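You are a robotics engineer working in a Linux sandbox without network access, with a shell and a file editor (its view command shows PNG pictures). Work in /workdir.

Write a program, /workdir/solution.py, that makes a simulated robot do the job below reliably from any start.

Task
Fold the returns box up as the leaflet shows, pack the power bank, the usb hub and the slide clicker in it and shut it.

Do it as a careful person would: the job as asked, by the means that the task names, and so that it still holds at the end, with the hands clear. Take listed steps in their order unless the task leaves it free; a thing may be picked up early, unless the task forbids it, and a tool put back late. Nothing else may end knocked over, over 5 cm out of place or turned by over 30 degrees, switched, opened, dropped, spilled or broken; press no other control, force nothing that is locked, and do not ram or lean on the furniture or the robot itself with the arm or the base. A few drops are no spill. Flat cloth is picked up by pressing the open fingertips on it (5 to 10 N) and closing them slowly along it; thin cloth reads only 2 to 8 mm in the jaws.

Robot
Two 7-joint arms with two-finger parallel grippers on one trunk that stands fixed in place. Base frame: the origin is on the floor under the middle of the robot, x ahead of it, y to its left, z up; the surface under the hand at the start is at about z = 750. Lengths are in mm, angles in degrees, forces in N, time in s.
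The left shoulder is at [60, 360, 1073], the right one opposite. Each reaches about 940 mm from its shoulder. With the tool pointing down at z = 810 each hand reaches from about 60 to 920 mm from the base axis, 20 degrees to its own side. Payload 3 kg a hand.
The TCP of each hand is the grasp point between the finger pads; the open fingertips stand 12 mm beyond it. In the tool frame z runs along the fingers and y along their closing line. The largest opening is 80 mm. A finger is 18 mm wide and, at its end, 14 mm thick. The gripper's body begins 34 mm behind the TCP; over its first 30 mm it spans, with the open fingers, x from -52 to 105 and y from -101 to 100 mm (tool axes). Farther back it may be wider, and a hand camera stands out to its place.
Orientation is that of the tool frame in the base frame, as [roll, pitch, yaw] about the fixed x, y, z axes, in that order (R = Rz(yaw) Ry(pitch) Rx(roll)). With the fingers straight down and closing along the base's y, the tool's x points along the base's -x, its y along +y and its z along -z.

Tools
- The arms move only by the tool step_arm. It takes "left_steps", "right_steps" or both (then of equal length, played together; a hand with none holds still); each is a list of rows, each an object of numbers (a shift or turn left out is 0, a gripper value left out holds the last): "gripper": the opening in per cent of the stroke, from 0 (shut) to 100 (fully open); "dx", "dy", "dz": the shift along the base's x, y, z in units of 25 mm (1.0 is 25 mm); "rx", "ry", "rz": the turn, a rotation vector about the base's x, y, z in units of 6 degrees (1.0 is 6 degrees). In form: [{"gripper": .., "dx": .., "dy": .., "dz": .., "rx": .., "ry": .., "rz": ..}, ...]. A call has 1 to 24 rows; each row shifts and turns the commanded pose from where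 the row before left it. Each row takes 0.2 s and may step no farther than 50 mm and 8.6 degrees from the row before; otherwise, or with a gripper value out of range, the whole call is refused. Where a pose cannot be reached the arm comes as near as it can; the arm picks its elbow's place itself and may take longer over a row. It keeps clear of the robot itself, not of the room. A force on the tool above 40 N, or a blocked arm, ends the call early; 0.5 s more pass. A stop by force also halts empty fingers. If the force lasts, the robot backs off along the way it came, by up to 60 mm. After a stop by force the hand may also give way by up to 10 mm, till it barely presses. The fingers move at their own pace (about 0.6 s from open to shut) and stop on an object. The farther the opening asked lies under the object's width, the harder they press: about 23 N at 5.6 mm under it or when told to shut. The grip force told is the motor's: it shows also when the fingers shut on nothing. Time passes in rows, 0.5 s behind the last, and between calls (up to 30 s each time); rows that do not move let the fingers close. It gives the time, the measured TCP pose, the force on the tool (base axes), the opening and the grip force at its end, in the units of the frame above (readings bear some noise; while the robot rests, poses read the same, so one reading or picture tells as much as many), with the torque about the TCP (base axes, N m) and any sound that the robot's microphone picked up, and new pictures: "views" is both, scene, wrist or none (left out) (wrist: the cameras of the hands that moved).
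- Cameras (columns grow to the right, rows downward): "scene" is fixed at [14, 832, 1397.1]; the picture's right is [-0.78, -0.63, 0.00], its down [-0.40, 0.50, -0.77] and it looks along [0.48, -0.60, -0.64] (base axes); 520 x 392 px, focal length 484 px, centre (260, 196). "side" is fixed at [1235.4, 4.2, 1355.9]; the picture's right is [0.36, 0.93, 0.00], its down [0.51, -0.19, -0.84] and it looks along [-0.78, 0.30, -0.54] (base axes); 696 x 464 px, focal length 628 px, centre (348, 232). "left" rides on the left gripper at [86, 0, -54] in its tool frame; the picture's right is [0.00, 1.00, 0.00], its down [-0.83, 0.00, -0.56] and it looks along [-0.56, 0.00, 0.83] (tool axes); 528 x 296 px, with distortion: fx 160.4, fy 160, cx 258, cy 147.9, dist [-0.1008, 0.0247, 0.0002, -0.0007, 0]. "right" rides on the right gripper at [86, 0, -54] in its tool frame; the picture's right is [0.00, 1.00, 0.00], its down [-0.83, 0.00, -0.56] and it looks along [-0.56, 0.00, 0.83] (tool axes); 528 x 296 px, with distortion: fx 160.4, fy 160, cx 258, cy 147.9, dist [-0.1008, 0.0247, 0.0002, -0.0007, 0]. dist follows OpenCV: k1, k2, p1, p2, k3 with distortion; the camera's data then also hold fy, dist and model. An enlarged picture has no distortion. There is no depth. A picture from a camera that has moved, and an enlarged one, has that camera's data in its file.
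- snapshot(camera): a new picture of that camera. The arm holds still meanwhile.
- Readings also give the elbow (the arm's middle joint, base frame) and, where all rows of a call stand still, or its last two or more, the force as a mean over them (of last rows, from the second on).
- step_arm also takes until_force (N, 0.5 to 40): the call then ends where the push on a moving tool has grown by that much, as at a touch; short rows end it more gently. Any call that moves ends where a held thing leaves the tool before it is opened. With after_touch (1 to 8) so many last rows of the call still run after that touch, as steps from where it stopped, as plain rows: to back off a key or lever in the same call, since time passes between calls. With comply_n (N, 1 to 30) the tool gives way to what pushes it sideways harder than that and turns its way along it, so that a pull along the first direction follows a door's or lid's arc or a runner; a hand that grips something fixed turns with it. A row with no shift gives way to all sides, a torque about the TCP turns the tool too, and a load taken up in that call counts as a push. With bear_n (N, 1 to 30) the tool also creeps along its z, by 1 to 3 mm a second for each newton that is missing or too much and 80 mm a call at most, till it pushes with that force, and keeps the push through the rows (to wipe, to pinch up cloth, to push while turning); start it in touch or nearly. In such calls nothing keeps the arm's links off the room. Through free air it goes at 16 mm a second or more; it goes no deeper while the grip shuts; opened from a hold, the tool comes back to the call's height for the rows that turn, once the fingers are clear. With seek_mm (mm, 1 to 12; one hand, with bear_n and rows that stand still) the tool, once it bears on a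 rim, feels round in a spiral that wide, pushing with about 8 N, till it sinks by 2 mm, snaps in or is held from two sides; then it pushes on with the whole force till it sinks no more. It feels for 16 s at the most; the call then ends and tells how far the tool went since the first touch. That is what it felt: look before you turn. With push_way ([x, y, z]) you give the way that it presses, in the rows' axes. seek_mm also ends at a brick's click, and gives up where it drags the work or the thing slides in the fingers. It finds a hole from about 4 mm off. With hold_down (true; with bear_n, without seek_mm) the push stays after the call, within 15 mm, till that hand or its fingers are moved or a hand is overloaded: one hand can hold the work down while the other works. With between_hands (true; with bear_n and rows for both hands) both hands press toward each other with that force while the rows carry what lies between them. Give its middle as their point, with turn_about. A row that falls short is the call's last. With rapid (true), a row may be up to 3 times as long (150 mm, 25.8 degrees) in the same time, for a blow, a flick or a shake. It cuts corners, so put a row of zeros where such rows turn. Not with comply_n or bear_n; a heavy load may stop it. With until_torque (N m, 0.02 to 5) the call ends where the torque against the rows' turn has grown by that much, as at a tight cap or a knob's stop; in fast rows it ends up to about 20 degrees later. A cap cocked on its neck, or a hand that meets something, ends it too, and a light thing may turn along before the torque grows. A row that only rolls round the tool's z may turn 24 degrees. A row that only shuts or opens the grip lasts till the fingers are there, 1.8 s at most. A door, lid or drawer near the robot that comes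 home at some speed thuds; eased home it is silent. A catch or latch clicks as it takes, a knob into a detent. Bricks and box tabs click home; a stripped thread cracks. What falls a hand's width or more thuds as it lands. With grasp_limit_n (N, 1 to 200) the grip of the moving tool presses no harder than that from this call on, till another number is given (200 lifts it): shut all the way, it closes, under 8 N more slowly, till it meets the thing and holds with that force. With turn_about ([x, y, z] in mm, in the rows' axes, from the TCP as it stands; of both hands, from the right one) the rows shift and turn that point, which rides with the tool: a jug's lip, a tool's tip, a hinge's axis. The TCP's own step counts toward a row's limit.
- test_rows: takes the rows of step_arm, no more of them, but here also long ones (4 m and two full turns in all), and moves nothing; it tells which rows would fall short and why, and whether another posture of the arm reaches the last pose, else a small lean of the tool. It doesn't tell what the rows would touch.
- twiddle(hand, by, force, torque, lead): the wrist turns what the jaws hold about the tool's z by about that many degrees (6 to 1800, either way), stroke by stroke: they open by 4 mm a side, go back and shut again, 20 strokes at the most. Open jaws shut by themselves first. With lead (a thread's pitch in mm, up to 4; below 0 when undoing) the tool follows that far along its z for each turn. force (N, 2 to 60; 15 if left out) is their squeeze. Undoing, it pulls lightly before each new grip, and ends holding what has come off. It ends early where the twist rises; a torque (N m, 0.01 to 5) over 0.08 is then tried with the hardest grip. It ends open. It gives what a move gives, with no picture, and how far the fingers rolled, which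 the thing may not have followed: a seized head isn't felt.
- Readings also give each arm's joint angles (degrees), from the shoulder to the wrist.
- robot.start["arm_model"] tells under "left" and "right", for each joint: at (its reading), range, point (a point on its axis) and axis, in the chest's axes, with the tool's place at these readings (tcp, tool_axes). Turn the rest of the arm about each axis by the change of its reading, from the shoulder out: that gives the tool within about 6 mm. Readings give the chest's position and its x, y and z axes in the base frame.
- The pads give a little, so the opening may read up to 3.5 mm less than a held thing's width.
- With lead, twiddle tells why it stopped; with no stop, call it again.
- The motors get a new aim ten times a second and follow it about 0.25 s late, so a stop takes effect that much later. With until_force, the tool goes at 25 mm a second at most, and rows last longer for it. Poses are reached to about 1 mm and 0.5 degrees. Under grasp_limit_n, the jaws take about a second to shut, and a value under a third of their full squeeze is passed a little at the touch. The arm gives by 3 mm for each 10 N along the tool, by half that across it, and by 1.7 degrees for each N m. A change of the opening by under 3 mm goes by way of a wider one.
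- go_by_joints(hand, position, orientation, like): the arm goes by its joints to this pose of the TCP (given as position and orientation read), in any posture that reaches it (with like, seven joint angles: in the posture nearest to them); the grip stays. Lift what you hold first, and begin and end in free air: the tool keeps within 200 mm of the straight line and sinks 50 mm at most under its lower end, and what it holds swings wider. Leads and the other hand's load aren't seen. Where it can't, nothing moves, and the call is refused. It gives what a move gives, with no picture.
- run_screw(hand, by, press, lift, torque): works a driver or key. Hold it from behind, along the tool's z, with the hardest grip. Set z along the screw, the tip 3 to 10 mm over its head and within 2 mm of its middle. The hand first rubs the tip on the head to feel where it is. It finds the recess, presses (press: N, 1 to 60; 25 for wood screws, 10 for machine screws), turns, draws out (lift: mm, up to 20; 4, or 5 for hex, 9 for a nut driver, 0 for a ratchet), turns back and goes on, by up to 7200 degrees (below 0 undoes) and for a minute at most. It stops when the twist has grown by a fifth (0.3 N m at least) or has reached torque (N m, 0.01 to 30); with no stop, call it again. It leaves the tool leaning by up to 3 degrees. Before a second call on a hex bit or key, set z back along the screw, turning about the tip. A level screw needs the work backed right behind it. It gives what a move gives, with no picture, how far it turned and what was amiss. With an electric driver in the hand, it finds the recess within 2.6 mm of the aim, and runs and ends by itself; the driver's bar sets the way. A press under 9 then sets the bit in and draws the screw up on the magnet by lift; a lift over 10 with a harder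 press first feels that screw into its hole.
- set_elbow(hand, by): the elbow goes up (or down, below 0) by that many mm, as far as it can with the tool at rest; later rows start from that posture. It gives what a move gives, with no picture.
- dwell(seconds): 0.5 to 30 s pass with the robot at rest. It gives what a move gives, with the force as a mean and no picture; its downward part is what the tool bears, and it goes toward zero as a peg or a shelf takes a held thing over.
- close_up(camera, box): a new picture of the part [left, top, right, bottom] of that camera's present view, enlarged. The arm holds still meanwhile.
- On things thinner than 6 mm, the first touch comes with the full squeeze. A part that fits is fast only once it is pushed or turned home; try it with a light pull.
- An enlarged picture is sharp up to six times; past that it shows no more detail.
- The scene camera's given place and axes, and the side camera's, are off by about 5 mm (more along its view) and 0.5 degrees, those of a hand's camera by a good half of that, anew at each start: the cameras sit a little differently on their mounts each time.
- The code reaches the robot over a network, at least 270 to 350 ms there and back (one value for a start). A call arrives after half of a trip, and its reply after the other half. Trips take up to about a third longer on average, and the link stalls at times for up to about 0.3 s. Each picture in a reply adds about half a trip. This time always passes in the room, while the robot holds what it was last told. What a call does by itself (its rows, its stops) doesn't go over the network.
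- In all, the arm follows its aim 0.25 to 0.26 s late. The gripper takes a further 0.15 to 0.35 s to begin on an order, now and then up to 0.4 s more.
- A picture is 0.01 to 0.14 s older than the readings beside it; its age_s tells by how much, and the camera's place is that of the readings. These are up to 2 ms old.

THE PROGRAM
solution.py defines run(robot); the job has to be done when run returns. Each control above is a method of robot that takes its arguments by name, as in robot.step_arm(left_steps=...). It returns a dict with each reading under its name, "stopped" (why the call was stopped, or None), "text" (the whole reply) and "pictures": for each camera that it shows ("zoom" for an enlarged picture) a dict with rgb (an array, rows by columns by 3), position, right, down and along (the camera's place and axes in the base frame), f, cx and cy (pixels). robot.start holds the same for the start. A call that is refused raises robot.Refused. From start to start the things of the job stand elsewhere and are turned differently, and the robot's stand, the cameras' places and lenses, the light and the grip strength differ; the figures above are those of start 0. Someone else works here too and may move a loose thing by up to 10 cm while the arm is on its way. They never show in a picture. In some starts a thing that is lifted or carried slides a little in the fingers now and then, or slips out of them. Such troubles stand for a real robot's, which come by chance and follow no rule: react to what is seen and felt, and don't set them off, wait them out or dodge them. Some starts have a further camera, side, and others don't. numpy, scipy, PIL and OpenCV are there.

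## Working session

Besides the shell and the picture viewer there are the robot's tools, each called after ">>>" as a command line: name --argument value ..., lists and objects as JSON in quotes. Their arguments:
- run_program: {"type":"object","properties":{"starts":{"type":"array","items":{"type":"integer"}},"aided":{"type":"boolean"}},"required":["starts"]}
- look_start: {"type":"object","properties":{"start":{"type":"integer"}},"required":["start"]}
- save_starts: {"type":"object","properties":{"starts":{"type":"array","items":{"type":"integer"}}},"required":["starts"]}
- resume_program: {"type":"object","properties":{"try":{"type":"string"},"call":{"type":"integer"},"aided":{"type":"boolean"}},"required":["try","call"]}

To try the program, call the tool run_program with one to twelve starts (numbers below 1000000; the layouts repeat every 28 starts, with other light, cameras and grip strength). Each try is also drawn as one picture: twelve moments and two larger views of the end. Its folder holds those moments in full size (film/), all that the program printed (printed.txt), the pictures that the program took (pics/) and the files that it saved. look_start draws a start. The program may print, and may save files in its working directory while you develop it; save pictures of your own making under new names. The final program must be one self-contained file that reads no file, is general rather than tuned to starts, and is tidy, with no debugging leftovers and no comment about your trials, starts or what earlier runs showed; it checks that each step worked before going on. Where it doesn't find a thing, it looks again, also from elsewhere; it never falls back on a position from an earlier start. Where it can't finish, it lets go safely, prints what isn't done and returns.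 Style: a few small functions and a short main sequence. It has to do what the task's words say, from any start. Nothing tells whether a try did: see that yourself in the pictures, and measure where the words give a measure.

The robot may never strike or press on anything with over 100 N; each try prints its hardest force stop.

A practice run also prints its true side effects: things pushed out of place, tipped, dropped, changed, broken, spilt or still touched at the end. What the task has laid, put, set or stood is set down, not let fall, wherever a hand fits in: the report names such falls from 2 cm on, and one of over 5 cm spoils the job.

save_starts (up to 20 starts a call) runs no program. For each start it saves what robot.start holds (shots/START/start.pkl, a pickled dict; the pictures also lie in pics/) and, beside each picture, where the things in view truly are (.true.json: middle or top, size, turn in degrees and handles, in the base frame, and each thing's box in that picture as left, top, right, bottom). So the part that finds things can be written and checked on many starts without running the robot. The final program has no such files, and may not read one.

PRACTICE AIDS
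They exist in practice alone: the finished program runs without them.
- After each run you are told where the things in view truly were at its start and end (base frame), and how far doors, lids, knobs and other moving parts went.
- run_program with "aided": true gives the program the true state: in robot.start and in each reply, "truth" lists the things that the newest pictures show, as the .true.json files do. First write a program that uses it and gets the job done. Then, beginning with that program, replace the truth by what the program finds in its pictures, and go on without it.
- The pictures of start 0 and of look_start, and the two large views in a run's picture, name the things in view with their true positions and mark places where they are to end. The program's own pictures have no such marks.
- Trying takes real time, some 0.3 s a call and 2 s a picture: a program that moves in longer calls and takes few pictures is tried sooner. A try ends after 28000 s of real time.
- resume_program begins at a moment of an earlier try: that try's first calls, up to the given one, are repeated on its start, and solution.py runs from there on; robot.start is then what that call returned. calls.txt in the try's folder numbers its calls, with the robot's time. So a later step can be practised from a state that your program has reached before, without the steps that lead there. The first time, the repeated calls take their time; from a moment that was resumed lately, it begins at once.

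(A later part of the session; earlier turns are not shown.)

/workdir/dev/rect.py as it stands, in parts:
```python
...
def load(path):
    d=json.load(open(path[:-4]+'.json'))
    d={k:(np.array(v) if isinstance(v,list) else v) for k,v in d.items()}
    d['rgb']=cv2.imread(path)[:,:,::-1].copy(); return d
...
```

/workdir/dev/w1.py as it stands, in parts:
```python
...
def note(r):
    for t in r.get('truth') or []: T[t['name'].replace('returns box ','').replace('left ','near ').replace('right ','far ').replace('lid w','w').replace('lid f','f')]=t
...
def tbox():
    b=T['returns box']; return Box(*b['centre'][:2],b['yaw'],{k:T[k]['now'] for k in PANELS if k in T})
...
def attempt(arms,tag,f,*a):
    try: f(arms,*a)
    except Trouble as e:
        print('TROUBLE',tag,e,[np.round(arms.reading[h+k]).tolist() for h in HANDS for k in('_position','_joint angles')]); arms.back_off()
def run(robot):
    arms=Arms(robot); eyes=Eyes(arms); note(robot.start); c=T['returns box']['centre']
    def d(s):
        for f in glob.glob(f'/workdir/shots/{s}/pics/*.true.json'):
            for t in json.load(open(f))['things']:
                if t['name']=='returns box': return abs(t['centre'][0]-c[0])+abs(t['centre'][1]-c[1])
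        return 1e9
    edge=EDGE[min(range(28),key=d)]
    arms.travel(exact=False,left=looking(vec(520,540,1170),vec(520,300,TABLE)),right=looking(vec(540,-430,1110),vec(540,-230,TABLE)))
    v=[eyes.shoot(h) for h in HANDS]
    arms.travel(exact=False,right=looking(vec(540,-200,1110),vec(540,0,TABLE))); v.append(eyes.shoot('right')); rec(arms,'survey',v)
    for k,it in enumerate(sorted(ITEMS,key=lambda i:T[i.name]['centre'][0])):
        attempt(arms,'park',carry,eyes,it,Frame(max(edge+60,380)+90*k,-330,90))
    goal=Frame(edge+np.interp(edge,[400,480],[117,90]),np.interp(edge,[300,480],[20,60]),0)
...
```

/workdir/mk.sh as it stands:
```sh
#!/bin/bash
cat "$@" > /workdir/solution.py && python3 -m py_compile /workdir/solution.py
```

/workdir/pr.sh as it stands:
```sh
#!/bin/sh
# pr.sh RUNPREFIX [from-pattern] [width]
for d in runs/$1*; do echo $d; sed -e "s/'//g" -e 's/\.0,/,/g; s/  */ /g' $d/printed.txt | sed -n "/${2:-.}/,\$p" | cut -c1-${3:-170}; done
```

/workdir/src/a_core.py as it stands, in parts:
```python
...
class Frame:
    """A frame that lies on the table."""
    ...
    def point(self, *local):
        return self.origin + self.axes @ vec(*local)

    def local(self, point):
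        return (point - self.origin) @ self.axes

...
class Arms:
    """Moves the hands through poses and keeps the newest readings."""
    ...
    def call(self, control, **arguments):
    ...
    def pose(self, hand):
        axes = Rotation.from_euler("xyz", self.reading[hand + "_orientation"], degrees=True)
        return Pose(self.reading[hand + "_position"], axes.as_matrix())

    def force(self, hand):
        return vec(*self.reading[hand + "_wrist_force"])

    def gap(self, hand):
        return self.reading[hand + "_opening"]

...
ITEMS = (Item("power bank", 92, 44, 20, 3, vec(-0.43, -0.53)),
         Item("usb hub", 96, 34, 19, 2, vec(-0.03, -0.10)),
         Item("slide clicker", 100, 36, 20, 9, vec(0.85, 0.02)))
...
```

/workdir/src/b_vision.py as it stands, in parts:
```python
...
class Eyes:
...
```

```bash
cd /workdir; ./pr.sh 055 . 220; ls runs/055_start7 runs/055_start7/film; cat mont.py
```

```text
runs/055_start7
parked 41 71.7 [705. 333.] -4.0 {} [[-7, 6], [17, 51]] 0
slid 56 128.2 [585. 88.] 0.0 {} [[-17, 14], [28, 43]] 0
slid 64 146.9 [572. 63.] -1.0 {} [[-18, 14], [28, 43]] 0
cal 72 164.1 [572. 63.] -1.0 {} [[3, 24], [27, 42]] 0
cal 80 181.4 [572. 63.] -1.0 {} [[2, 23], [135, -13]] 0
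raise_far_panels 95 226.1 [581. 63.] -1.0 {far side: 18, far wing: 16} [[4, 25], [128, -25]] 0
fold_near_side 112 292.3 [583. 63.] -1.0 {near side: 89, near front ear: -20, near back ear: -20} [[3, 26], [125, -36]] 0
fold_far_side 130 361.9 [583. 63.] 0.0 {far side: 89, far front ear: -20, far back ear: -20} [[123, -49], [125, -35]] 0
fold_front_ears 154 459.8 [582. 62.] -1.0 {near front ear: 90, far front ear: 89} [[123, -48], [126, -32]] 0
fold_back_ears 177 555.5 [581. 63.] -1.0 {near back ear: 90, far back ear: 90} [[122, -38], [127, -30]] 0
raise_front 192 592.1 [580. 65.] -1.0 {front wall: 35} [[122, -37], [127, -28]] 0
roll_front 209 633.1 [581. 65.] -1.0 {front wall: 52, wall top: 54, inner wall: 53} [[122, -38], [126, -29]] 0
TROUBLE roll_front stopped in row 7 (right hand): the force on the tool passed its limit at 46 N (the readings are from after the stop); the commanded pose is now the measured one [[586, 211, 767.0], [-53, 65, 61, 122, -
roll_front 225 672.1 [583. 70.] -1.0 {front wall: 48} [[122, -38], [125, -32]] 0
END failed roll_front
runs/055_start9
parked 41 71.9 [448. 176.] 24.0 {} [[-20, 1], [18, 41]] 0
TROUBLE slide stopped in row 17 (left hand): the force on the tool passed its limit at 40 N (the readings are from after the stop); the commanded pose is now the measured one [[417, 297, 765.0], [13, 17, -2, 160, 6, 3, -
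slid 54 110.0 [419. 96.] 12.0 {} [[-29, 6], [19, 33]] 0
slid 64 138.1 [385. 25.] 1.0 {} [[-33, 4], [15, 30]] 0
cal 72 155.4 [385. 25.] 1.0 {} [[-21, 11], [14, 31]] 0
cal 80 172.8 [385. 25.] 1.0 {} [[-20, 10], [132, -19]] 0
raise_far_panels 95 218.0 [394. 24.] 1.0 {far side: 17, far wing: 16} [[-20, 12], [-26, 7]] 0
fold_near_side 111 284.0 [394. 24.] 2.0 {near side: 92, near front ear: -32, near back ear: -32} [[-23, 12], [-24, 10]] 0
fold_far_side 128 351.4 [392. 24.] 2.0 {far side: 91, far front ear: -28, far back ear: -28} [[-5, 20], [-23, 11]] 0
fold_front_ears 150 446.1 [391. 23.] 2.0 {near side: 89, near front ear: 90, far front ear: 90} [[0, 22], [-18, 15]] 0
fold_back_ears 172 538.7 [391. 23.] 2.0 {near back ear: 89, far back ear: 91} [[8, 24], [-18, 14]] 0
raise_front 187 573.9 [394. 25.] 2.0 {front wall: 35} [[12, 25], [-21, 14]] 0
roll_front 204 615.6 [394. 25.] 2.0 {front wall: 90, wall top: 76, inner wall: 103} [[14, 24], [-27, 12]] 0
seat_tabs 211 629.1 [394. 25.] 2.0 {wall top: 86, inner wall: 93} [[14, 24], [-27, 11]] 2
TROUBLE fold_far_wing stopped in row 16 (left hand): the force on the tool passed its limit at 40 N (the readings are from after the stop); the commanded pose is now the measured one [[546, 242, 764.0], [-18, 34, 28, 126
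fold_far_wing 224 660.9 [394. 28.] 2.0 {} [[16, 25], [-27, 12]] 2
TROUBLE fold_far_wing stopped in row 16 (left hand): the force on the tool passed its limit at 40 N (the readings are from after the stop); the commanded pose is now the measured one [[546, 249, 764.0], [-20, 35, 30, 126
fold_far_wing 236 690.8 [395. 29.] 2.0 {} [[18, 26], [-24, 15]] 2
END failed fold_far_wing
runs/055_start7:
calls.txt
film
film.png
log.pkl
pics
printed.txt
solution.py

runs/055_start7/film:
00_0s.png
01_26s.png
02_52s.png
03_78s.png
04_104s.png
05_137s.png
06_193s.png
07_244s.png
08_319s.png
09_448s.png
10_575s.png
11_673s.png
import sys
from PIL import Image, ImageDraw
# mont.py out cols scale files...
out,cols,sc=sys.argv[1],int(sys.argv[2]),float(sys.argv[3])
fs=sys.argv[4:]
ims=[Image.open(f).convert('RGB') for f in fs]
ims=[i.resize((int(i.width*sc),int(i.height*sc)),Image.LANCZOS) for i in ims]
w=max(i.width for i in ims);h=max(i.height for i in ims)
rows=(len(ims)+cols-1)//cols
W=Image.new('RGB',(w*cols,h*rows))
for k,i in enumerate(ims):
    ImageDraw.Draw(i).text((3,3),fs[k].split('/')[-1][:-4],fill=(255,0,255))
    W.paste(i,((k%cols)*w,(k//cols)*h))
W.save(out)
```

```bash
cd /workdir; grep -n "" runs/055_start7/calls.txt | tail -40 | cut -c1-220; ls shots/0 shots/0/pics; cat shots/0/pics/*scene.true.json | head -c 3500
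```

```text
186:186 581.6 s step_arm
187:187 584.0 s step_arm
188:188 586.5 s step_arm
189:189 588.0 s step_arm
190:190 592.1 s step_arm
191:191 592.4 s close_up
192:192 592.9 s close_up
193:193 596.8 s step_arm
194:194 597.8 s step_arm
195:195 600.7 s step_arm
196:196 602.1 s step_arm
197:197 606.0 s step_arm
198:198 607.0 s step_arm
199:199 612.7 s step_arm
200:200 613.9 s step_arm
201:201 616.6 s step_arm
202:202 619.9 s step_arm
203:203 622.4 s step_arm
204:204 624.6 s step_arm
205:205 627.0 s step_arm
206:206 628.6 s step_arm
207:207 633.1 s step_arm
208:208 633.4 s close_up
209:209 633.9 s close_up
210:210 637.6 s step_arm
211:211 638.7 s step_arm
212:212 641.5 s step_arm
213:213 643.4 s step_arm
214:214 647.6 s step_arm
215:215 648.6 s step_arm
216:216 654.3 s step_arm
217:217 655.5 s step_arm
218:218 657.6 s step_arm
219:219 659.2 s step_arm
220:220 662.3 s step_arm
221:221 664.6 s step_arm
222:222 667.7 s step_arm
223:223 672.1 s step_arm
224:224 672.5 s close_up
225:225 673.0 s close_up
shots/0:
pics
start.pkl

shots/0/pics:
000_left.json
000_left.png
000_left.true.json
000_right.json
000_right.png
000_right.true.json
000_scene.json
000_scene.png
000_scene.true.json
000_side.json
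000_side.png
000_side.true.json
{"time_s": 0.0, "things": [{"name": "returns box", "centre": [491.0, 329.0, 751.0], "size": [203.0, 153.0, 3.0], "yaw": -21.0, "tilt": 0, "foot_top_z": [750.0, 753.0], "box": [176, 190, 295, 281]}, {"name": "power bank", "centre": [508.0, 2.0, 760.0], "size": [44.0, 92.0, 20.0], "yaw": -39.0, "tilt": 0, "foot_top_z": [750.0, 770.0], "box": [298, 141, 341, 161]}, {"name": "returns box inside", "top": [491.0, 331.0, 753.0], "size": [176.0, 116.0], "yaw": -21.0}, {"name": "usb hub", "centre": [661.0, 117.0, 759.0], "size": [96.0, 34.0, 19.0], "yaw": 81.0, "tilt": 0, "foot_top_z": [750.0, 769.0], "box": [218, 138, 257, 163]}, {"name": "slide clicker", "centre": [629.0, 3.0, 760.0], "size": [36.0, 100.0, 20.0], "yaw": -115.0, "tilt": 0, "foot_top_z": [750.0, 770.0], "box": [264, 122, 292, 147]}, {"name": "returns box left side", "centre": [372.0, 376.0, 751.0], "moves": "turns", "axis": [0.37, 0.93, 0.0], "pivot": [396.0, 367.0, 751.0], "now": 0.0, "shut_open": [90.0, 0.0], "box": [222, 250, 309, 301]}, {"name": "returns box left back ear", "centre": [410.0, 471.0, 751.0], "handles": [[427.0, 487.0, 751.0]], "moves": "turns", "axis": [0.93, -0.37, 0.0], "pivot": [399.0, 444.0, 751.0], "now": 0.0, "shut_open": [90.0, 0.0], "box": [191, 281, 235, 310]}, {"name": "returns box back wall", "centre": [528.0, 425.0, 751.0], "moves": "turns", "axis": [0.93, -0.37, 0.0], "pivot": [519.0, 401.0, 751.0], "now": -0.0, "shut_open": [90.0, 0.0], "box": [151, 214, 220, 293]}, {"name": "returns box left front ear", "centre": [335.0, 281.0, 751.0], "handles": [[336.0, 256.0, 751.0]], "moves": "turns", "axis": [-0.93, 0.37, 0.0], "pivot": [345.0, 308.0, 751.0], "now": -0.0, "shut_open": [90.0, 0.0], "box": [295, 240, 332, 267]}, {"name": "returns box left lid wing",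 "centre": [456.0, 560.0, 751.0], "handles": [[446.0, 577.0, 751.0]], "moves": "turns", "axis": [0.37, 0.93, 0.0], "pivot": [473.0, 550.0, 751.0], "now": 0.0, "shut_open": [90.0, 0.0], "box": [113, 292, 189, 340]}, {"name": "returns box lid", "centre": [564.0, 515.0, 751.0], "moves": "turns", "axis": [0.93, -0.37, 0.0], "pivot": [537.0, 448.0, 751.0], "now": 0.0, "shut_open": [90.0, 0.0], "box": [78, 223, 191, 326]}, {"name": "returns box front wall", "centre": [453.0, 234.0, 751.0], "moves": "turns", "axis": [-0.93, 0.37, 0.0], "pivot": [463.0, 258.0, 751.0], "now": -0.0, "shut_open": [90.0, 0.0], "box": [243, 182, 318, 250]}, {"name": "returns box right front ear", "centre": [571.0, 188.0, 751.0], "handles": [[559.0, 168.0, 751.0]], "moves": "turns", "axis": [-0.93, 0.37, 0.0], "pivot": [583.0, 215.0, 751.0], "now": -0.0, "shut_open": [90.0, 0.0], "box": [231, 173, 265, 190]}, {"name": "returns box wall top", "centre": [443.0, 207.0, 751.0], "moves": "turns", "axis": [-0.93, 0.37, 0.0], "pivot": [444.0, 211.0, 751.0], "now": -0.0, "shut_open": [90.0, 0.0], "box": [265, 183, 320, 239]}, {"name": "returns box inner wall", "centre": [432.0, 181.0, 751.0], "handles": [[426.0, 165.0, 751.0]], "moves": "turns", "axis": [-0.93, 0.37, 0.0], "pivot": [441.0, 204.0, 751.0], "now": -0.0, "shut_open": [90.0, 0.0], "box": [267, 177, 339, 238]}, {"name": "returns box right side", "centre": [609.0, 283.0, 751.0], "moves": "turns", "axis": [-0.37, -0.93, 0.0], "pivot": [585.0, 292.0, 751.0], "now": 0.0, "shut_open": [90.0, 0.0], "box": [168, 178, 242, 213]}]}
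```

```bash
cd /workdir; python3 - <<'E'
s=open('dev/w1.py').read()
open('dev/w0.py','w').write(s[:s.index('def run(robot):')]+'''
def spy(arms,box,hand,keys,cam='side'):
    old=arms.move
    def mv(*a,**k):
        r=old(*a,**k)
        try: arms.call('snapshot',camera=cam)
        except Trouble: arms.call('snapshot',camera='scene')
        p=arms.pose(hand); b=tbox()
        print(N[0],'tip',box.local(p.point+12*p.axes[:,2]),'err',(p.point-arms.aim[hand].point)@box.axes,'gap',arms.gap(hand),arms.reading[hand+'_grasp_force'],'F',arms.force(hand)@box.axes,[round(b[k]) for k in keys],box.local(b.origin)[:2],b.yaw,arms.clicks)
        return r
    arms.move=mv
''')
open('dev/t1.py','w').write('''
def run(robot):
    arms=Arms(robot); eyes=Eyes(arms); note(robot.start); arms.call('snapshot',camera='scene'); box=tbox()
    spy(arms,box,'right',['front wall','wall top','inner wall','near front ear','far front ear','near side','far side'])
    attempt(arms,'roll',roll_front,box)
''')
E
./mk.sh src/a_core.py src/b_vision.py src/c_steps.py dev/w0.py dev/t1.py
```

```text
(no output)
```

>>> resume_program --try "055_start7" --call 192 --aided true

```text
start 7: the program ran to its end; ended at 617 s after 18 calls; force stops 1, the hardest at 43 N; side effects: none; picture: runs/056_start7/film.png
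truly, at the start (base frame, mm): returns box middle [705.0, 333.0, 751.0], turned -4.0 degrees; power bank middle [700.0, 49.0, 760.0], turned 137.0 degrees; returns box inside top [705.0, 335.0, 753.0], turned -4.0 degrees; usb hub middle [683.0, -108.0, 759.0], turned 33.0 degrees; slide clicker middle [798.0, -98.0, 760.0], turned 151.0 degrees; returns box left back ear middle [586.0, 444.0, 751.0], turned to 0.0 degrees (shut 90.0, open 0.0); returns box left side middle [578.0, 343.0, 751.0], turned to 0.0 degrees (shut 90.0, open 0.0); returns box left lid wing middle [604.0, 544.0, 751.0], turned to 0.0 degrees (shut 90.0, open 0.0); returns box back wall middle [713.0, 435.0, 751.0], turned to -0.0 degrees (shut 90.0, open 0.0); returns box left front ear middle [570.0, 241.0, 751.0], turned to -0.0 degrees (shut 90.0, open 0.0); returns box lid middle [720.0, 532.0, 751.0], turned to 0.0 degrees (shut 90.0, open 0.0); returns box front wall middle [697.0, 231.0, 751.0], turned to -0.0 degrees (shut 90.0, open 0.0); returns box lid flap middle [727.0, 624.0, 751.0], turned to 0.0 degrees (shut 90.0, open 0.0); returns box wall top middle [695.0, 202.0, 751.0], turned to -0.0 degrees (shut 90.0, open 0.0); returns box inner wall middle [692.0, 174.0, 751.0], turned to -0.0 degrees (shut 90.0, open 0.0); returns box right back ear middle [839.0, 425.0, 751.0], turned to 0.0 degrees (shut 90.0, open 0.0)
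truly, at the end (base frame, mm): returns box middle [580.0, 67.0, 752.0], turned -1.0 degrees; power bank middle [631.0, -330.0, 760.0], turned 180.0 degrees; returns box inside top [580.0, 68.0, 753.0], turned -1.0 degrees; usb hub middle [539.0, -330.0, 759.0], turned 90.0 degrees; slide clicker middle [721.0, -331.0, 760.0], turned 180.0 degrees; returns box lid middle [583.0, 266.0, 751.0], turned to 0.1 degrees (shut 90.0, open 0.0); returns box back wall middle [582.0, 169.0, 752.0], turned to -0.1 degrees (shut 90.0, open 0.0); returns box inner wall middle [577.0, -85.0, 788.0], turned to -0.5 degrees (shut 90.0, open 0.0); returns box right back ear middle [654.0, 139.0, 777.0], turned to 89.0 degrees (shut 90.0, open 0.0); returns box left back ear middle [507.0, 141.0, 778.0], turned to 90.8 degrees (shut 90.0, open 0.0); returns box wall top middle [578.0, -59.0, 776.0], turned to -0.7 degrees (shut 90.0, open 0.0); returns box right lid wing middle [699.0, 267.0, 757.0], turned to 16.5 degrees (shut 90.0, open 0.0); returns box left lid wing middle [467.0, 271.0, 752.0], turned to 0.2 degrees (shut 90.0, open 0.0); returns box front wall middle [578.0, -33.0, 763.0], turned to 26.4 degrees (shut 90.0, open 0.0); returns box lid flap middle [585.0, 358.0, 752.0], turned to 0.1 degrees (shut 90.0, open 0.0); returns box left front ear middle [506.0, -6.0, 778.0], turned to 88.7 degrees (shut 90.0, open 0.0)
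truly, parts that move: returns box left back ear turns from 90 (shut) to 0 (open) degrees: 0 at the start, -46.8 to 152 on the way, 90.8 at the end; returns box left side turns from 90 (shut) to 0 (open) degrees: 0 at the start, 0 to 151.3 on the way, 88.3 at the end; returns box left lid wing turns from 90 (shut) to 0 (open) degrees: 0 at the start, 0 to 0.3 on the way, 0.2 at the end; returns box back wall turns from 90 (shut) to 0 (open) degrees: -0 at the start, -0.7 to 8 on the way, -0.1 at the end; returns box left front ear turns from 90 (shut) to 0 (open) degrees: -0 at the start, -46.8 to 148.6 on the way, 88.7 at the end; returns box lid turns from 90 (shut) to 0 (open) degrees: 0 at the start, -0.1 to 0.8 on the way, 0.1 at the end; returns box front wall turns from 90 (shut) to 0 (open) degrees: -0 at the start, -3.4 to 73.3 on the way, 26.4 at the end; returns box lid flap turns from 90 (shut) to 0 (open) degrees: 0 at the start, 0 to 0.1 on the way, 0.1 at the end
3 tip [-102.3 -305.6  402.5] err [0.1 0.3 0. ] gap 79.8 0.2 F [-0.7 -1.4  0.5] [0, 1, 1, 89, 88, 88, 90] [0. 0.] -1.0 0
5 tip [-102.4 -305.8  402.5] err [-0.   0.1  0. ] gap 79.8 0.0 F [ 0.1  0.1 -1.4] [0, 1, 1, 89, 88, 88, 90] [0. 0.] -1.0 0
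7 tip [-102.7 -305.9  402.7] err [-0.3 -0.   0.2] gap 79.8 0.1 F [ 0.8 -0.3  0.5] [0, 1, 1, 89, 88, 88, 90] [0. 0.] -1.0 0
9 tip [-102.7 -305.9  402.7] err [-0.3 -0.   0.2] gap 79.8 0.1 F [-0.8  0.8 -0.3] [0, 1, 1, 89, 88, 88, 90] [0. 0.] -1.0 0
TROUBLE roll stopped in row 17 (right hand): the force on the tool passed its limit at 43 N (the readings are from after the stop); the commanded pose is now the measured one [[582.0, 213.0, 767.0], [-54.0, 66.0, 62.0, 122.0, -71.0, 42.0, -39.0], [573.0, -174.0, 763.0], [-116.0, -43.0, 140.0, 122.0, 52.0, 34.0, -14.0]]
12 tip [  -3.  -240.7    0.6] err [ 0.  -0.1  0. ] gap 59.8 0.0 F [-2.5 -1.3  5. ] [25, -1, 0, 89, 88, 88, 90] [0. 0.] -1.0 0
14 tip [  -2.9 -240.6    0.6] err [0.1 0.  0. ] gap 59.8 0.1 F [-1.6 -1.8  4.3] [25, -1, 0, 89, 88, 88, 90] [0. 0.] -1.0 0
16 tip [  -3.  -240.8    0.5] err [ 0.  -0.2 -0.1] gap 76.1 0.1 F [-0.6  0.2  0.8] [25, -1, 0, 89, 88, 88, 90] [0. 0.] -1.0 0
18 tip [  -2.1 -239.5   59.4] err [ 0.9  1.  -1.2] gap 76.1 0.1 F [ 0.3  1.  -0.9] [26, -1, 0, 89, 88, 88, 90] [0. 0.] -1.0 0
```

```bash
cd /workdir; python3 - <<'E'
import pickle, numpy as np
from PIL import Image, ImageDraw
for r in ('055_start7','055_start9'):
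    L=pickle.load(open(f'runs/{r}/log.pkl','rb'))
    print([(e['tag'],len(e['views'])) for e in L])
    ims=[]
    for e in L:
        if e['tag'] in('survey','parked','above') or e['tag'].startswith('hover'):
            for h,p in e['views']:
                im=Image.fromarray(p['rgb']); ImageDraw.Draw(im).text((3,3),f"{e['tag']} {h} f={p['f']:.0f} {im.size}",fill=(255,0,255)); ims.append(im)
    W=Image.new('RGB',(528*3,300*((len(ims)+2)//3)))
    for k,i in enumerate(ims): W.paste(i,(528*(k%3),300*(k//3)))
    W.save(f'v/{r}_a.png')
print({k:(v if k!='rgb' else v.shape) for k,v in L[0]['views'][0][1].items()})
E
```

```text
[('survey', 3), ('hover usb hub', 1), ('hover power bank', 1), ('hover slide clicker', 1), ('parked', 2), ('slid', 2), ('slid', 2), ('above', 2), ('cal', 2), ('above', 2), ('cal', 2), ('raise_far_panels', 2), ('fold_near_side', 2), ('fold_far_side', 2), ('fold_front_ears', 2), ('fold_back_ears', 2), ('raise_front', 2), ('roll_front', 2), ('roll_front', 2)]
[('survey', 3), ('hover power bank', 1), ('hover usb hub', 1), ('hover slide clicker', 1), ('parked', 2), ('slid', 2), ('slid', 2), ('above', 2), ('cal', 2), ('above', 2), ('cal', 2), ('raise_far_panels', 2), ('fold_near_side', 2), ('fold_far_side', 2), ('fold_front_ears', 2), ('fold_back_ears', 2), ('raise_front', 2), ('roll_front', 2), ('seat_tabs', 2), ('fold_far_wing', 2), ('fold_far_wing', 2)]
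{'position': array([ 519.8,  542.3, 1170. ]), 'right': array([ 1.0e+00,  2.8e-03, -1.0e-04]), 'down': array([ 0.002 , -0.7184,  0.6956]), 'along': array([ 0.0019, -0.6956, -0.7184]), 'f': 153.2, 'cx': 258.3, 'cy': 154.4, 'age_s': 0.041, 'rgb': (296, 528, 3)}
```

View /workdir/v/055_start7_a.png

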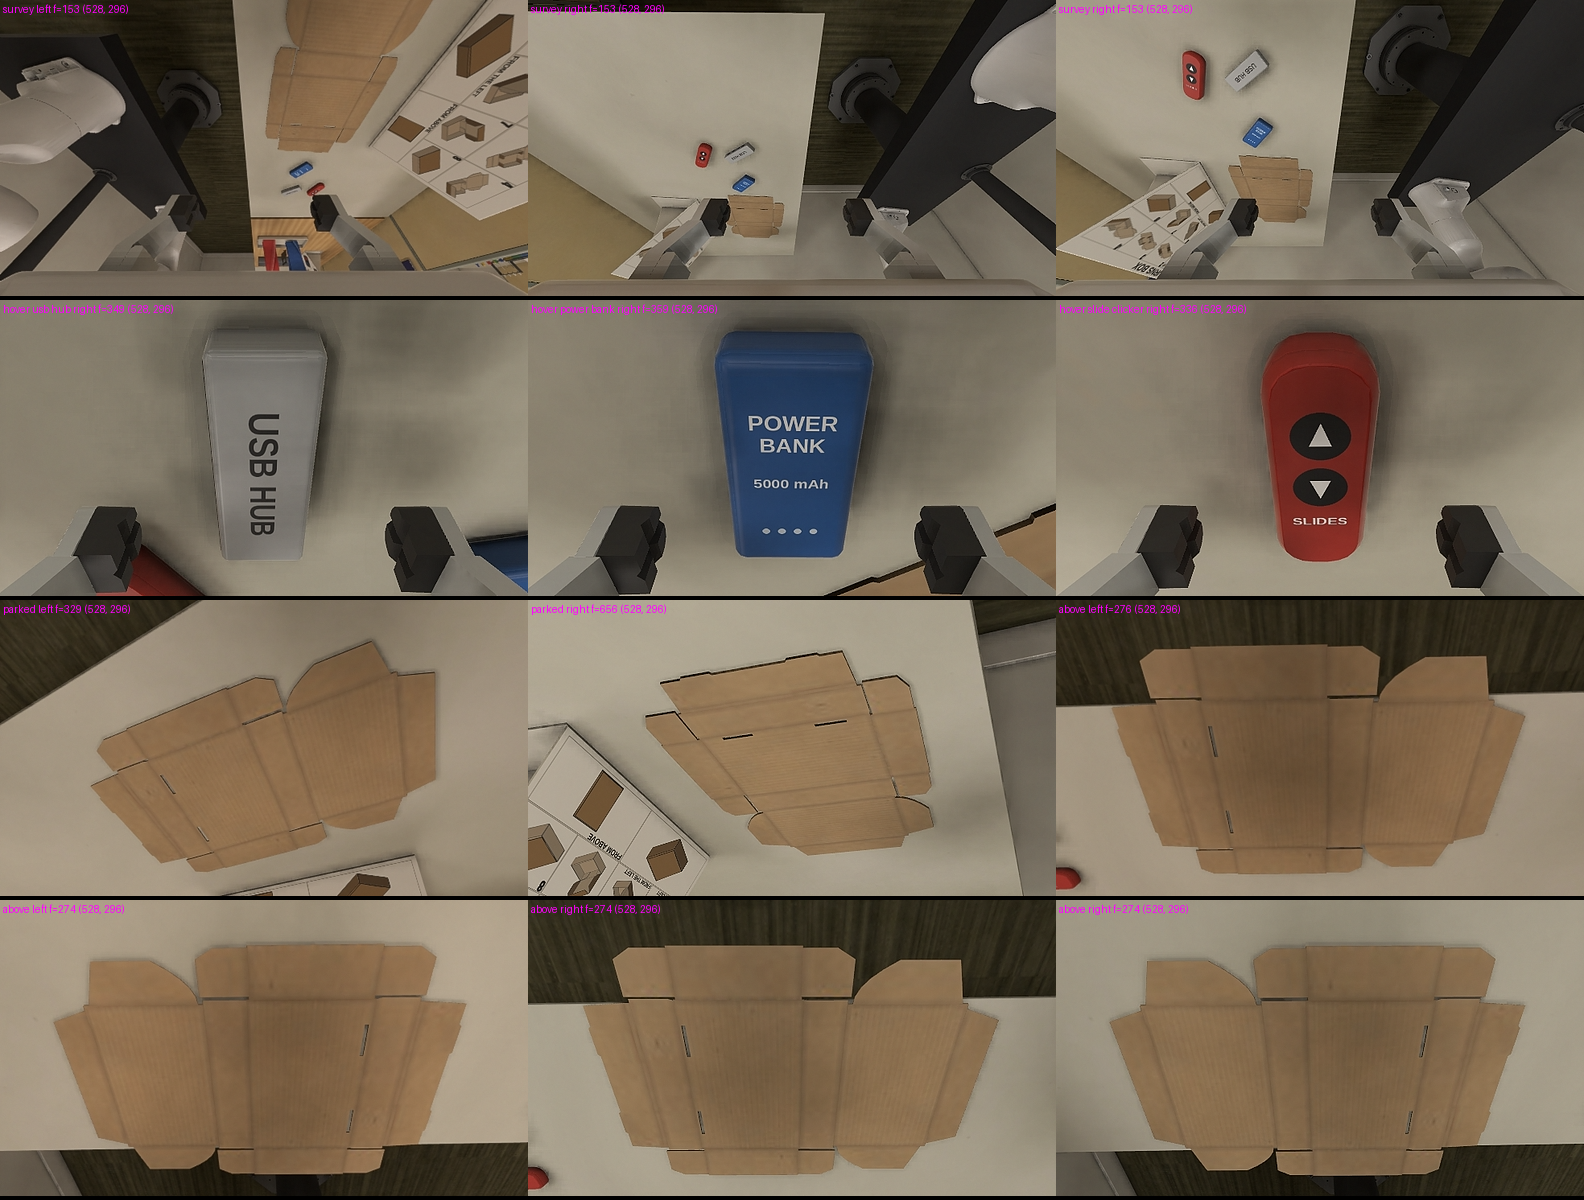

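```bash
cd /workdir; python3 - <<'E'
import pickle, numpy as np
from PIL import Image, ImageDraw
ims=[]
for r,tags in (('055_start9',('survey','cal','fold_far_side','raise_front','seat_tabs')),('055_start7',('fold_near_side','roll_front'))):
    L=pickle.load(open(f'runs/{r}/log.pkl','rb')); seen=set()
    for e in L:
        if e['tag'] in tags and e['tag'] not in seen:
            seen.add(e['tag'])
            for h,p in e['views']:
                im=Image.fromarray(p['rgb']); ImageDraw.Draw(im).text((3,3),f"{e['tag']} {h} f={p['f']:.0f} {im.size}",fill=(255,0,255)); ims.append(im)
W=Image.new('RGB',(528*3,300*((len(ims)+2)//3)))
for k,i in enumerate(ims): W.paste(i,(528*(k%3),300*(k//3)))
W.save(f'v/b.png')
E
```

```text
(no output)
```

View /workdir/v/b.png

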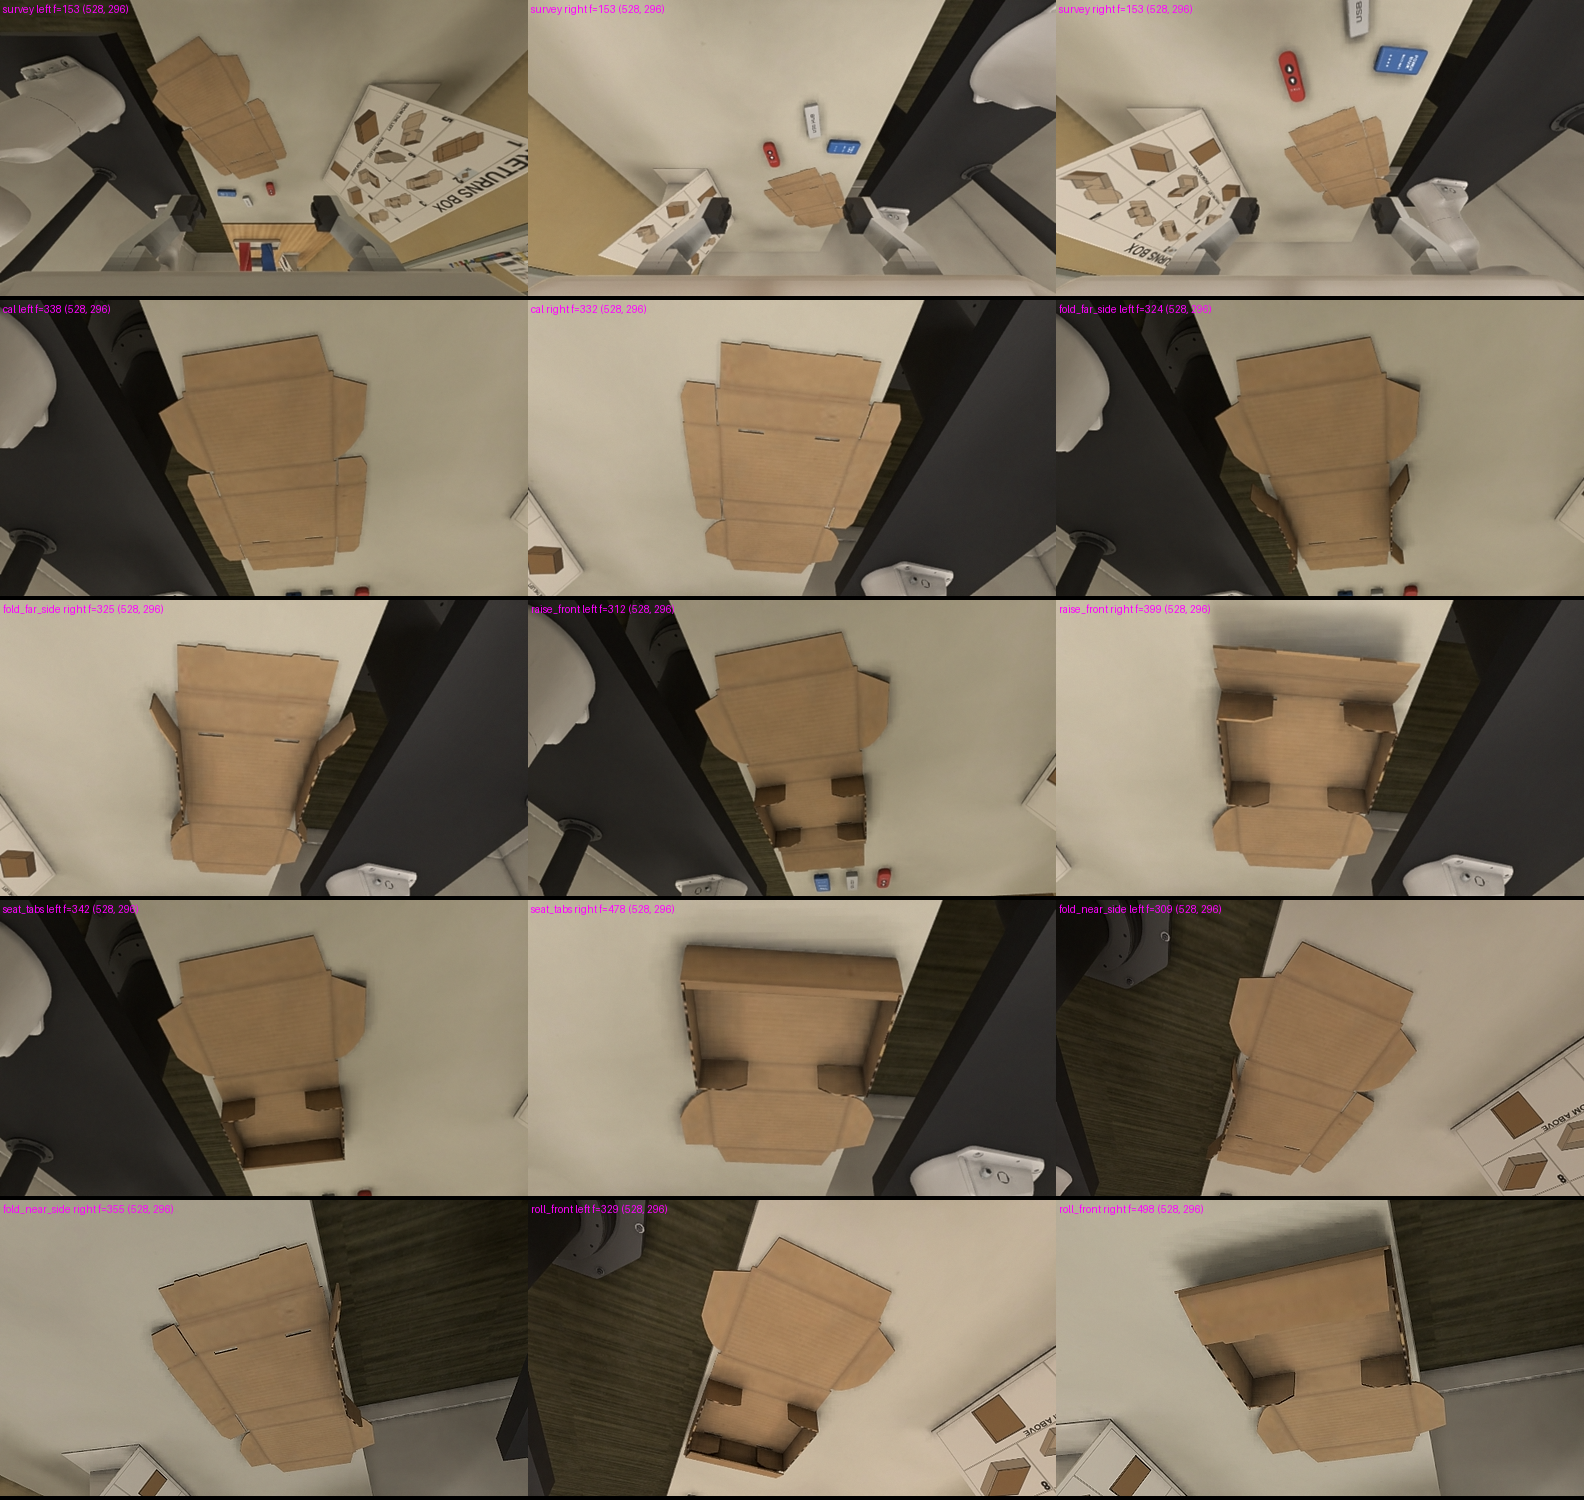

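```bash
cd /workdir; cat > dev/vis0.py <<'E'
import pickle, glob, json, sys, numpy as np
exec(open('/workdir/src/a_core.py').read())
np.set_printoptions(precision=2, suppress=True, linewidth=200)
def proj(p,P):
    l=(P-p['position'])@np.array([p['right'],p['down'],p['along']]).T
    return l[:,:2]/l[:,2:]*p['f']+(p['cx'],p['cy'])
for s in range(28):
    st=pickle.load(open(f'shots/{s}/start.pkl','rb')); p=st['pictures']['scene']
    T={t['name']:t for t in json.load(open(f'shots/{s}/pics/000_scene.true.json'))['things']}
    b=T['returns box']; B=Frame(*b['centre'][:2],b['yaw'])
    im=cv2.blur(p['rgb'].astype(np.float32),(3,3))+4
    def col(P):
        px=proj(p,np.array(P)).round().astype(int); px=px[(px>=0).all(1)&(px<(520,392)).all(1)]
        return np.median(im[px[:,1],px[:,0]],0) if len(px) else np.ones(3)
    t=lambda c:np.log(c[:2]/c[1:])
    card=col([B.point(u,v,3) for u in(-60,0,60) for v in(-50,0,50,150)])
    tab=col([B.point(u,v,0) for u in(170,190) for v in range(-180,200,20)]+[B.point(u,-205,0) for u in range(-100,100,20)])
    out=[]
    for it in ITEMS:
        if it.name in T:
            q=T[it.name]; F=Frame(*q['centre'][:2],q['yaw']+(90 if q['size'][1]>q['size'][0] else 0))
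            c=col([F.point(u,v,19) for u in range(-36,37,6) for v in(-10,10)]); out+=[*(t(c)-t(tab)),c[1]/tab[1]]
    print(s,tab.round(),t(tab),t(card)-t(tab),round(card[1]/tab[1],2),np.array(out))
E
python3 dev/vis0.py
python3 - <<'E'
import pickle, numpy as np
from scipy.spatial.transform import Rotation as R
np.set_printoptions(precision=2, suppress=True, linewidth=200)
L=pickle.load(open('/workdir/runs/055_start7/log.pkl','rb'))
for e in L[1:12]:
    h,p=e['views'][-1]; P,O=e['pose'][h]; A=R.from_euler('xyz',O,degrees=True).as_matrix()
    print(e['tag'],h,(p['position']-P)@A,p['right']@A*100,p['along']@A*100,p['f'],p['cx'],p['cy'])
E
```

```text
0 [193. 182. 160.] [0.06 0.13] [0.15 0.2 ] 0.75 [-0.09 -0.11  1.02 -0.01 -0.04  1.04  0.01 -0.02  0.2 ]
1 [168. 156. 131.] [0.07 0.18] [0.16 0.2 ] 0.7 [-0.42 -0.53  0.6  -0.03 -0.1   0.96  0.83  0.03  0.34]
2 [211. 206. 181.] [0.03 0.13] [0.15 0.19] 0.69 [-0.49 -0.55  0.67 -0.03 -0.11  1.17  0.92  0.01  0.41]
3 [182. 169. 147.] [0.07 0.14] [0.15 0.18] 0.78 [-0.28 -0.42  0.92 -0.04 -0.1   1.18  0.52 -0.05  0.61]
4 [167. 165. 140.] [0.01 0.17] [0.17 0.21] 0.71 [-0.11 -0.08  0.73 -0.01 -0.05  0.99  0.07 -0.02  1.  ]
5 [139. 138. 120.] [0.01 0.14] [0.17 0.19] 0.74 [-0.3  -0.45  0.73 -0.02 -0.09  1.09  0.41 -0.02  0.69]
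6 [190. 187. 166.] [0.02 0.12] [0.15 0.2 ] 0.7 [-0.12 -0.22  0.86 -0.01 -0.05  0.5   0.46 -0.03  0.59]
7 [167. 165. 144.] [0.01 0.14] [0.16 0.18] 0.8 [-0.44 -0.51  0.58 -0.03 -0.08  0.91  0.67  0.    0.38]
8 [166. 159. 136.] [0.04 0.15] [0.16 0.2 ] 0.7 [-0.14 -0.22  0.89 -0.02 -0.07  1.07  0.52 -0.05  0.46]
9 [155. 143. 119.] [0.08 0.19] [0.17 0.18] 0.74 [-0.34 -0.5   0.78 -0.04 -0.12  1.15  0.74 -0.02  0.47]
10 [173. 157. 130.] [0.1  0.19] [0.17 0.2 ] 0.66 [-0.07 -0.2   0.89 -0.03 -0.09  1.02  0.16 -0.04  0.85]
11 [149. 142. 123.] [0.05 0.14] [0.15 0.19] 0.8 [-0.04 -0.06  1.23 -0.03 -0.09  1.23 -0.01 -0.04  0.74]
12 [176. 167. 141.] [0.05 0.17] [0.16 0.2 ] 0.74 [-0.21 -0.24  0.79 -0.03 -0.08  1.12  0.76  0.01  0.39]
13 [162. 154. 134.] [0.05 0.14] [0.17 0.2 ] 0.68 [-0.08 -0.13  0.58 -0.03 -0.09  0.65  0.01  0.01  0.25]
14 [148. 142. 123.] [0.04 0.15] [0.16 0.18] 0.82 [-0.39 -0.49  0.79 -0.03 -0.1   1.2   0.52 -0.04  0.6 ]
15 [165. 161. 143.] [0.02 0.12] [0.14 0.23] 0.79 [-0.43 -0.49  0.72 -0.02  0.01  0.99  0.18 -0.03  0.94]
16 [158. 155. 141.] [0.02 0.09] [0.16 0.19] 0.74 [-0.45 -0.55  0.62 -0.02 -0.08  0.73  0.5  -0.02  0.36]
17 [145. 139. 114.] [0.04 0.2 ] [0.16 0.18] 0.72 [-0.25 -0.43  0.73 -0.03 -0.1   1.    0.49 -0.04  0.6 ]
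18 [134. 128. 111.] [0.05 0.14] [0.15 0.18] 0.84 [-0.23 -0.4   0.88 -0.04 -0.07  1.16  0.54 -0.02  0.59]
19 [153. 135. 108.] [0.13 0.22] [0.16 0.16] 0.81 [-0.4  -0.55  0.73 -0.04 -0.09  1.22  0.74 -0.02  0.47]
20 [166. 159. 141.] [0.04 0.12] [0.17 0.19] 0.64 [-0.15 -0.27  0.8  -0.03 -0.09  1.12  0.11 -0.05  0.89]
21 [158. 156. 134.] [0.01 0.15] [0.17 0.18] 0.74 [-0.36 -0.49  0.59 -0.02 -0.1   1.01  0.91  0.04  0.32]
22 [171. 155. 126.] [0.1  0.21] [0.13 0.19] 0.8 [-0.31 -0.41  0.54 -0.05 -0.09  0.72 -0.04 -0.09  1.24]
23 [172. 173. 153.] [-0.01  0.12] [0.15 0.2 ] 0.72 [-0.23 -0.31  0.76 -0.   -0.03  1.03 -0.01 -0.04  0.45]
24 [175. 166. 143.] [0.05 0.15] [0.16 0.2 ] 0.69 [-0.5  -0.57  0.58 -0.03 -0.08  1.02  0.92  0.04  0.34]
25 [126. 123. 105.] [0.02 0.16] [0.15 0.19] 0.74 [-0.44 -0.55  0.71 -0.04 -0.08  0.73  0.63 -0.03  0.38]
26 [157. 149. 127.] [0.05 0.16] [0.16 0.19] 0.67 [-0.35 -0.49  0.66 -0.02 -0.09  0.88  0.73  0.01  0.4 ]
27 [164. 154. 125.] [0.06 0.21] [0.18 0.2 ] 0.68 [-0.21 -0.51  0.59  0.   -0.03  0.58  0.75  0.    0.39]
hover usb hub right [ 86.35  -0.64 -53.85] [  0.03 100.01   0.03] [-56.39  -0.01  82.58] 349.2 262.6 106.1
hover power bank right [ 86.25  -0.65 -54.05] [  0.02 100.     0.1 ] [-56.31  -0.07  82.63] 359.0 261.3 102.5
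hover slide clicker right [ 86.72  -0.46 -54.05] [ -0.04 100.     0.14] [-56.35  -0.15  82.61] 336.0 262.7 108.7
parked right [ 86.56  -0.23 -54.3 ] [  0.07 100.     0.11] [-56.23  -0.05  82.69] 655.5 291.3 308.0
slid right [ 86.76  -0.29 -54.54] [  0.1  100.     0.11] [-56.25  -0.05  82.69] 353.9 286.4 266.6
slid right [ 86.79  -0.13 -54.3 ] [  0.12 100.     0.09] [-56.29  -0.01  82.65] 363.2 289.5 263.4
above left [ 87.29   0.5  -54.24] [  0.09 100.     0.08] [-56.12  -0.01  82.77] 274.0 264.1 259.3
cal right [ 86.64  -0.25 -54.18] [  0.06 100.     0.13] [-56.34  -0.07  82.62] 366.8 289.7 263.1
above right [ 86.26   0.76 -53.76] [ -0.02 100.     0.05] [-56.15  -0.05  82.75] 274.3 268.1 257.4
cal right [ 86.52  -0.32 -54.56] [  0.23 100.     0.18] [-56.3   -0.02  82.65] 366.5 290.9 263.1
raise_far_panels right [ 86.4    0.08 -54.01] [ -0.03 100.     0.16] [-56.31  -0.15  82.65] 363.0 287.0 268.2
```

```bash
cd /workdir; cat > dev/vis1.py <<'E'
import pickle, numpy as np, cv2
from PIL import Image
L7=pickle.load(open('runs/055_start7/log.pkl','rb')); L9=pickle.load(open('runs/055_start9/log.pkl','rb'))
g=lambda L,tag,k:[e for e in L if e['tag']==tag][0]['views'][k][1]
rows=[]
for p in (g(L9,'raise_front',0),g(L9,'fold_far_side',1),g(L7,'roll_front',1),g(L7,'survey',0),g(L9,'survey',1)):
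    rgb=cv2.GaussianBlur(p['rgb'].astype(np.float32),(0,0),0.6)+3
    t=np.log(rgb[...,:2]/rgb[...,1:]); br=rgb[...,1]>np.percentile(rgb[...,1],80)
    ref=np.median(t[br],0); print(ref,np.percentile(rgb[...,1],80))
    d=t-ref
    f=lambda a:np.dstack([np.clip(a*128+64,0,255)]*3).astype(np.uint8)
    rows.append(np.hstack([p['rgb'],f(d[...,0]/.16),f(d[...,1]/.2)]))
Image.fromarray(np.vstack(rows)).save('v/c.png')
E
python3 dev/vis1.py
```

```text
[0.06804043 0.17198126] 151.5822
[0.06043959 0.12732929] 183.0654
[0.05099804 0.12344295] 173.66138
[0.09121239 0.12842144] 131.49417
[0.06186486 0.1264954 ] 182.44916
```

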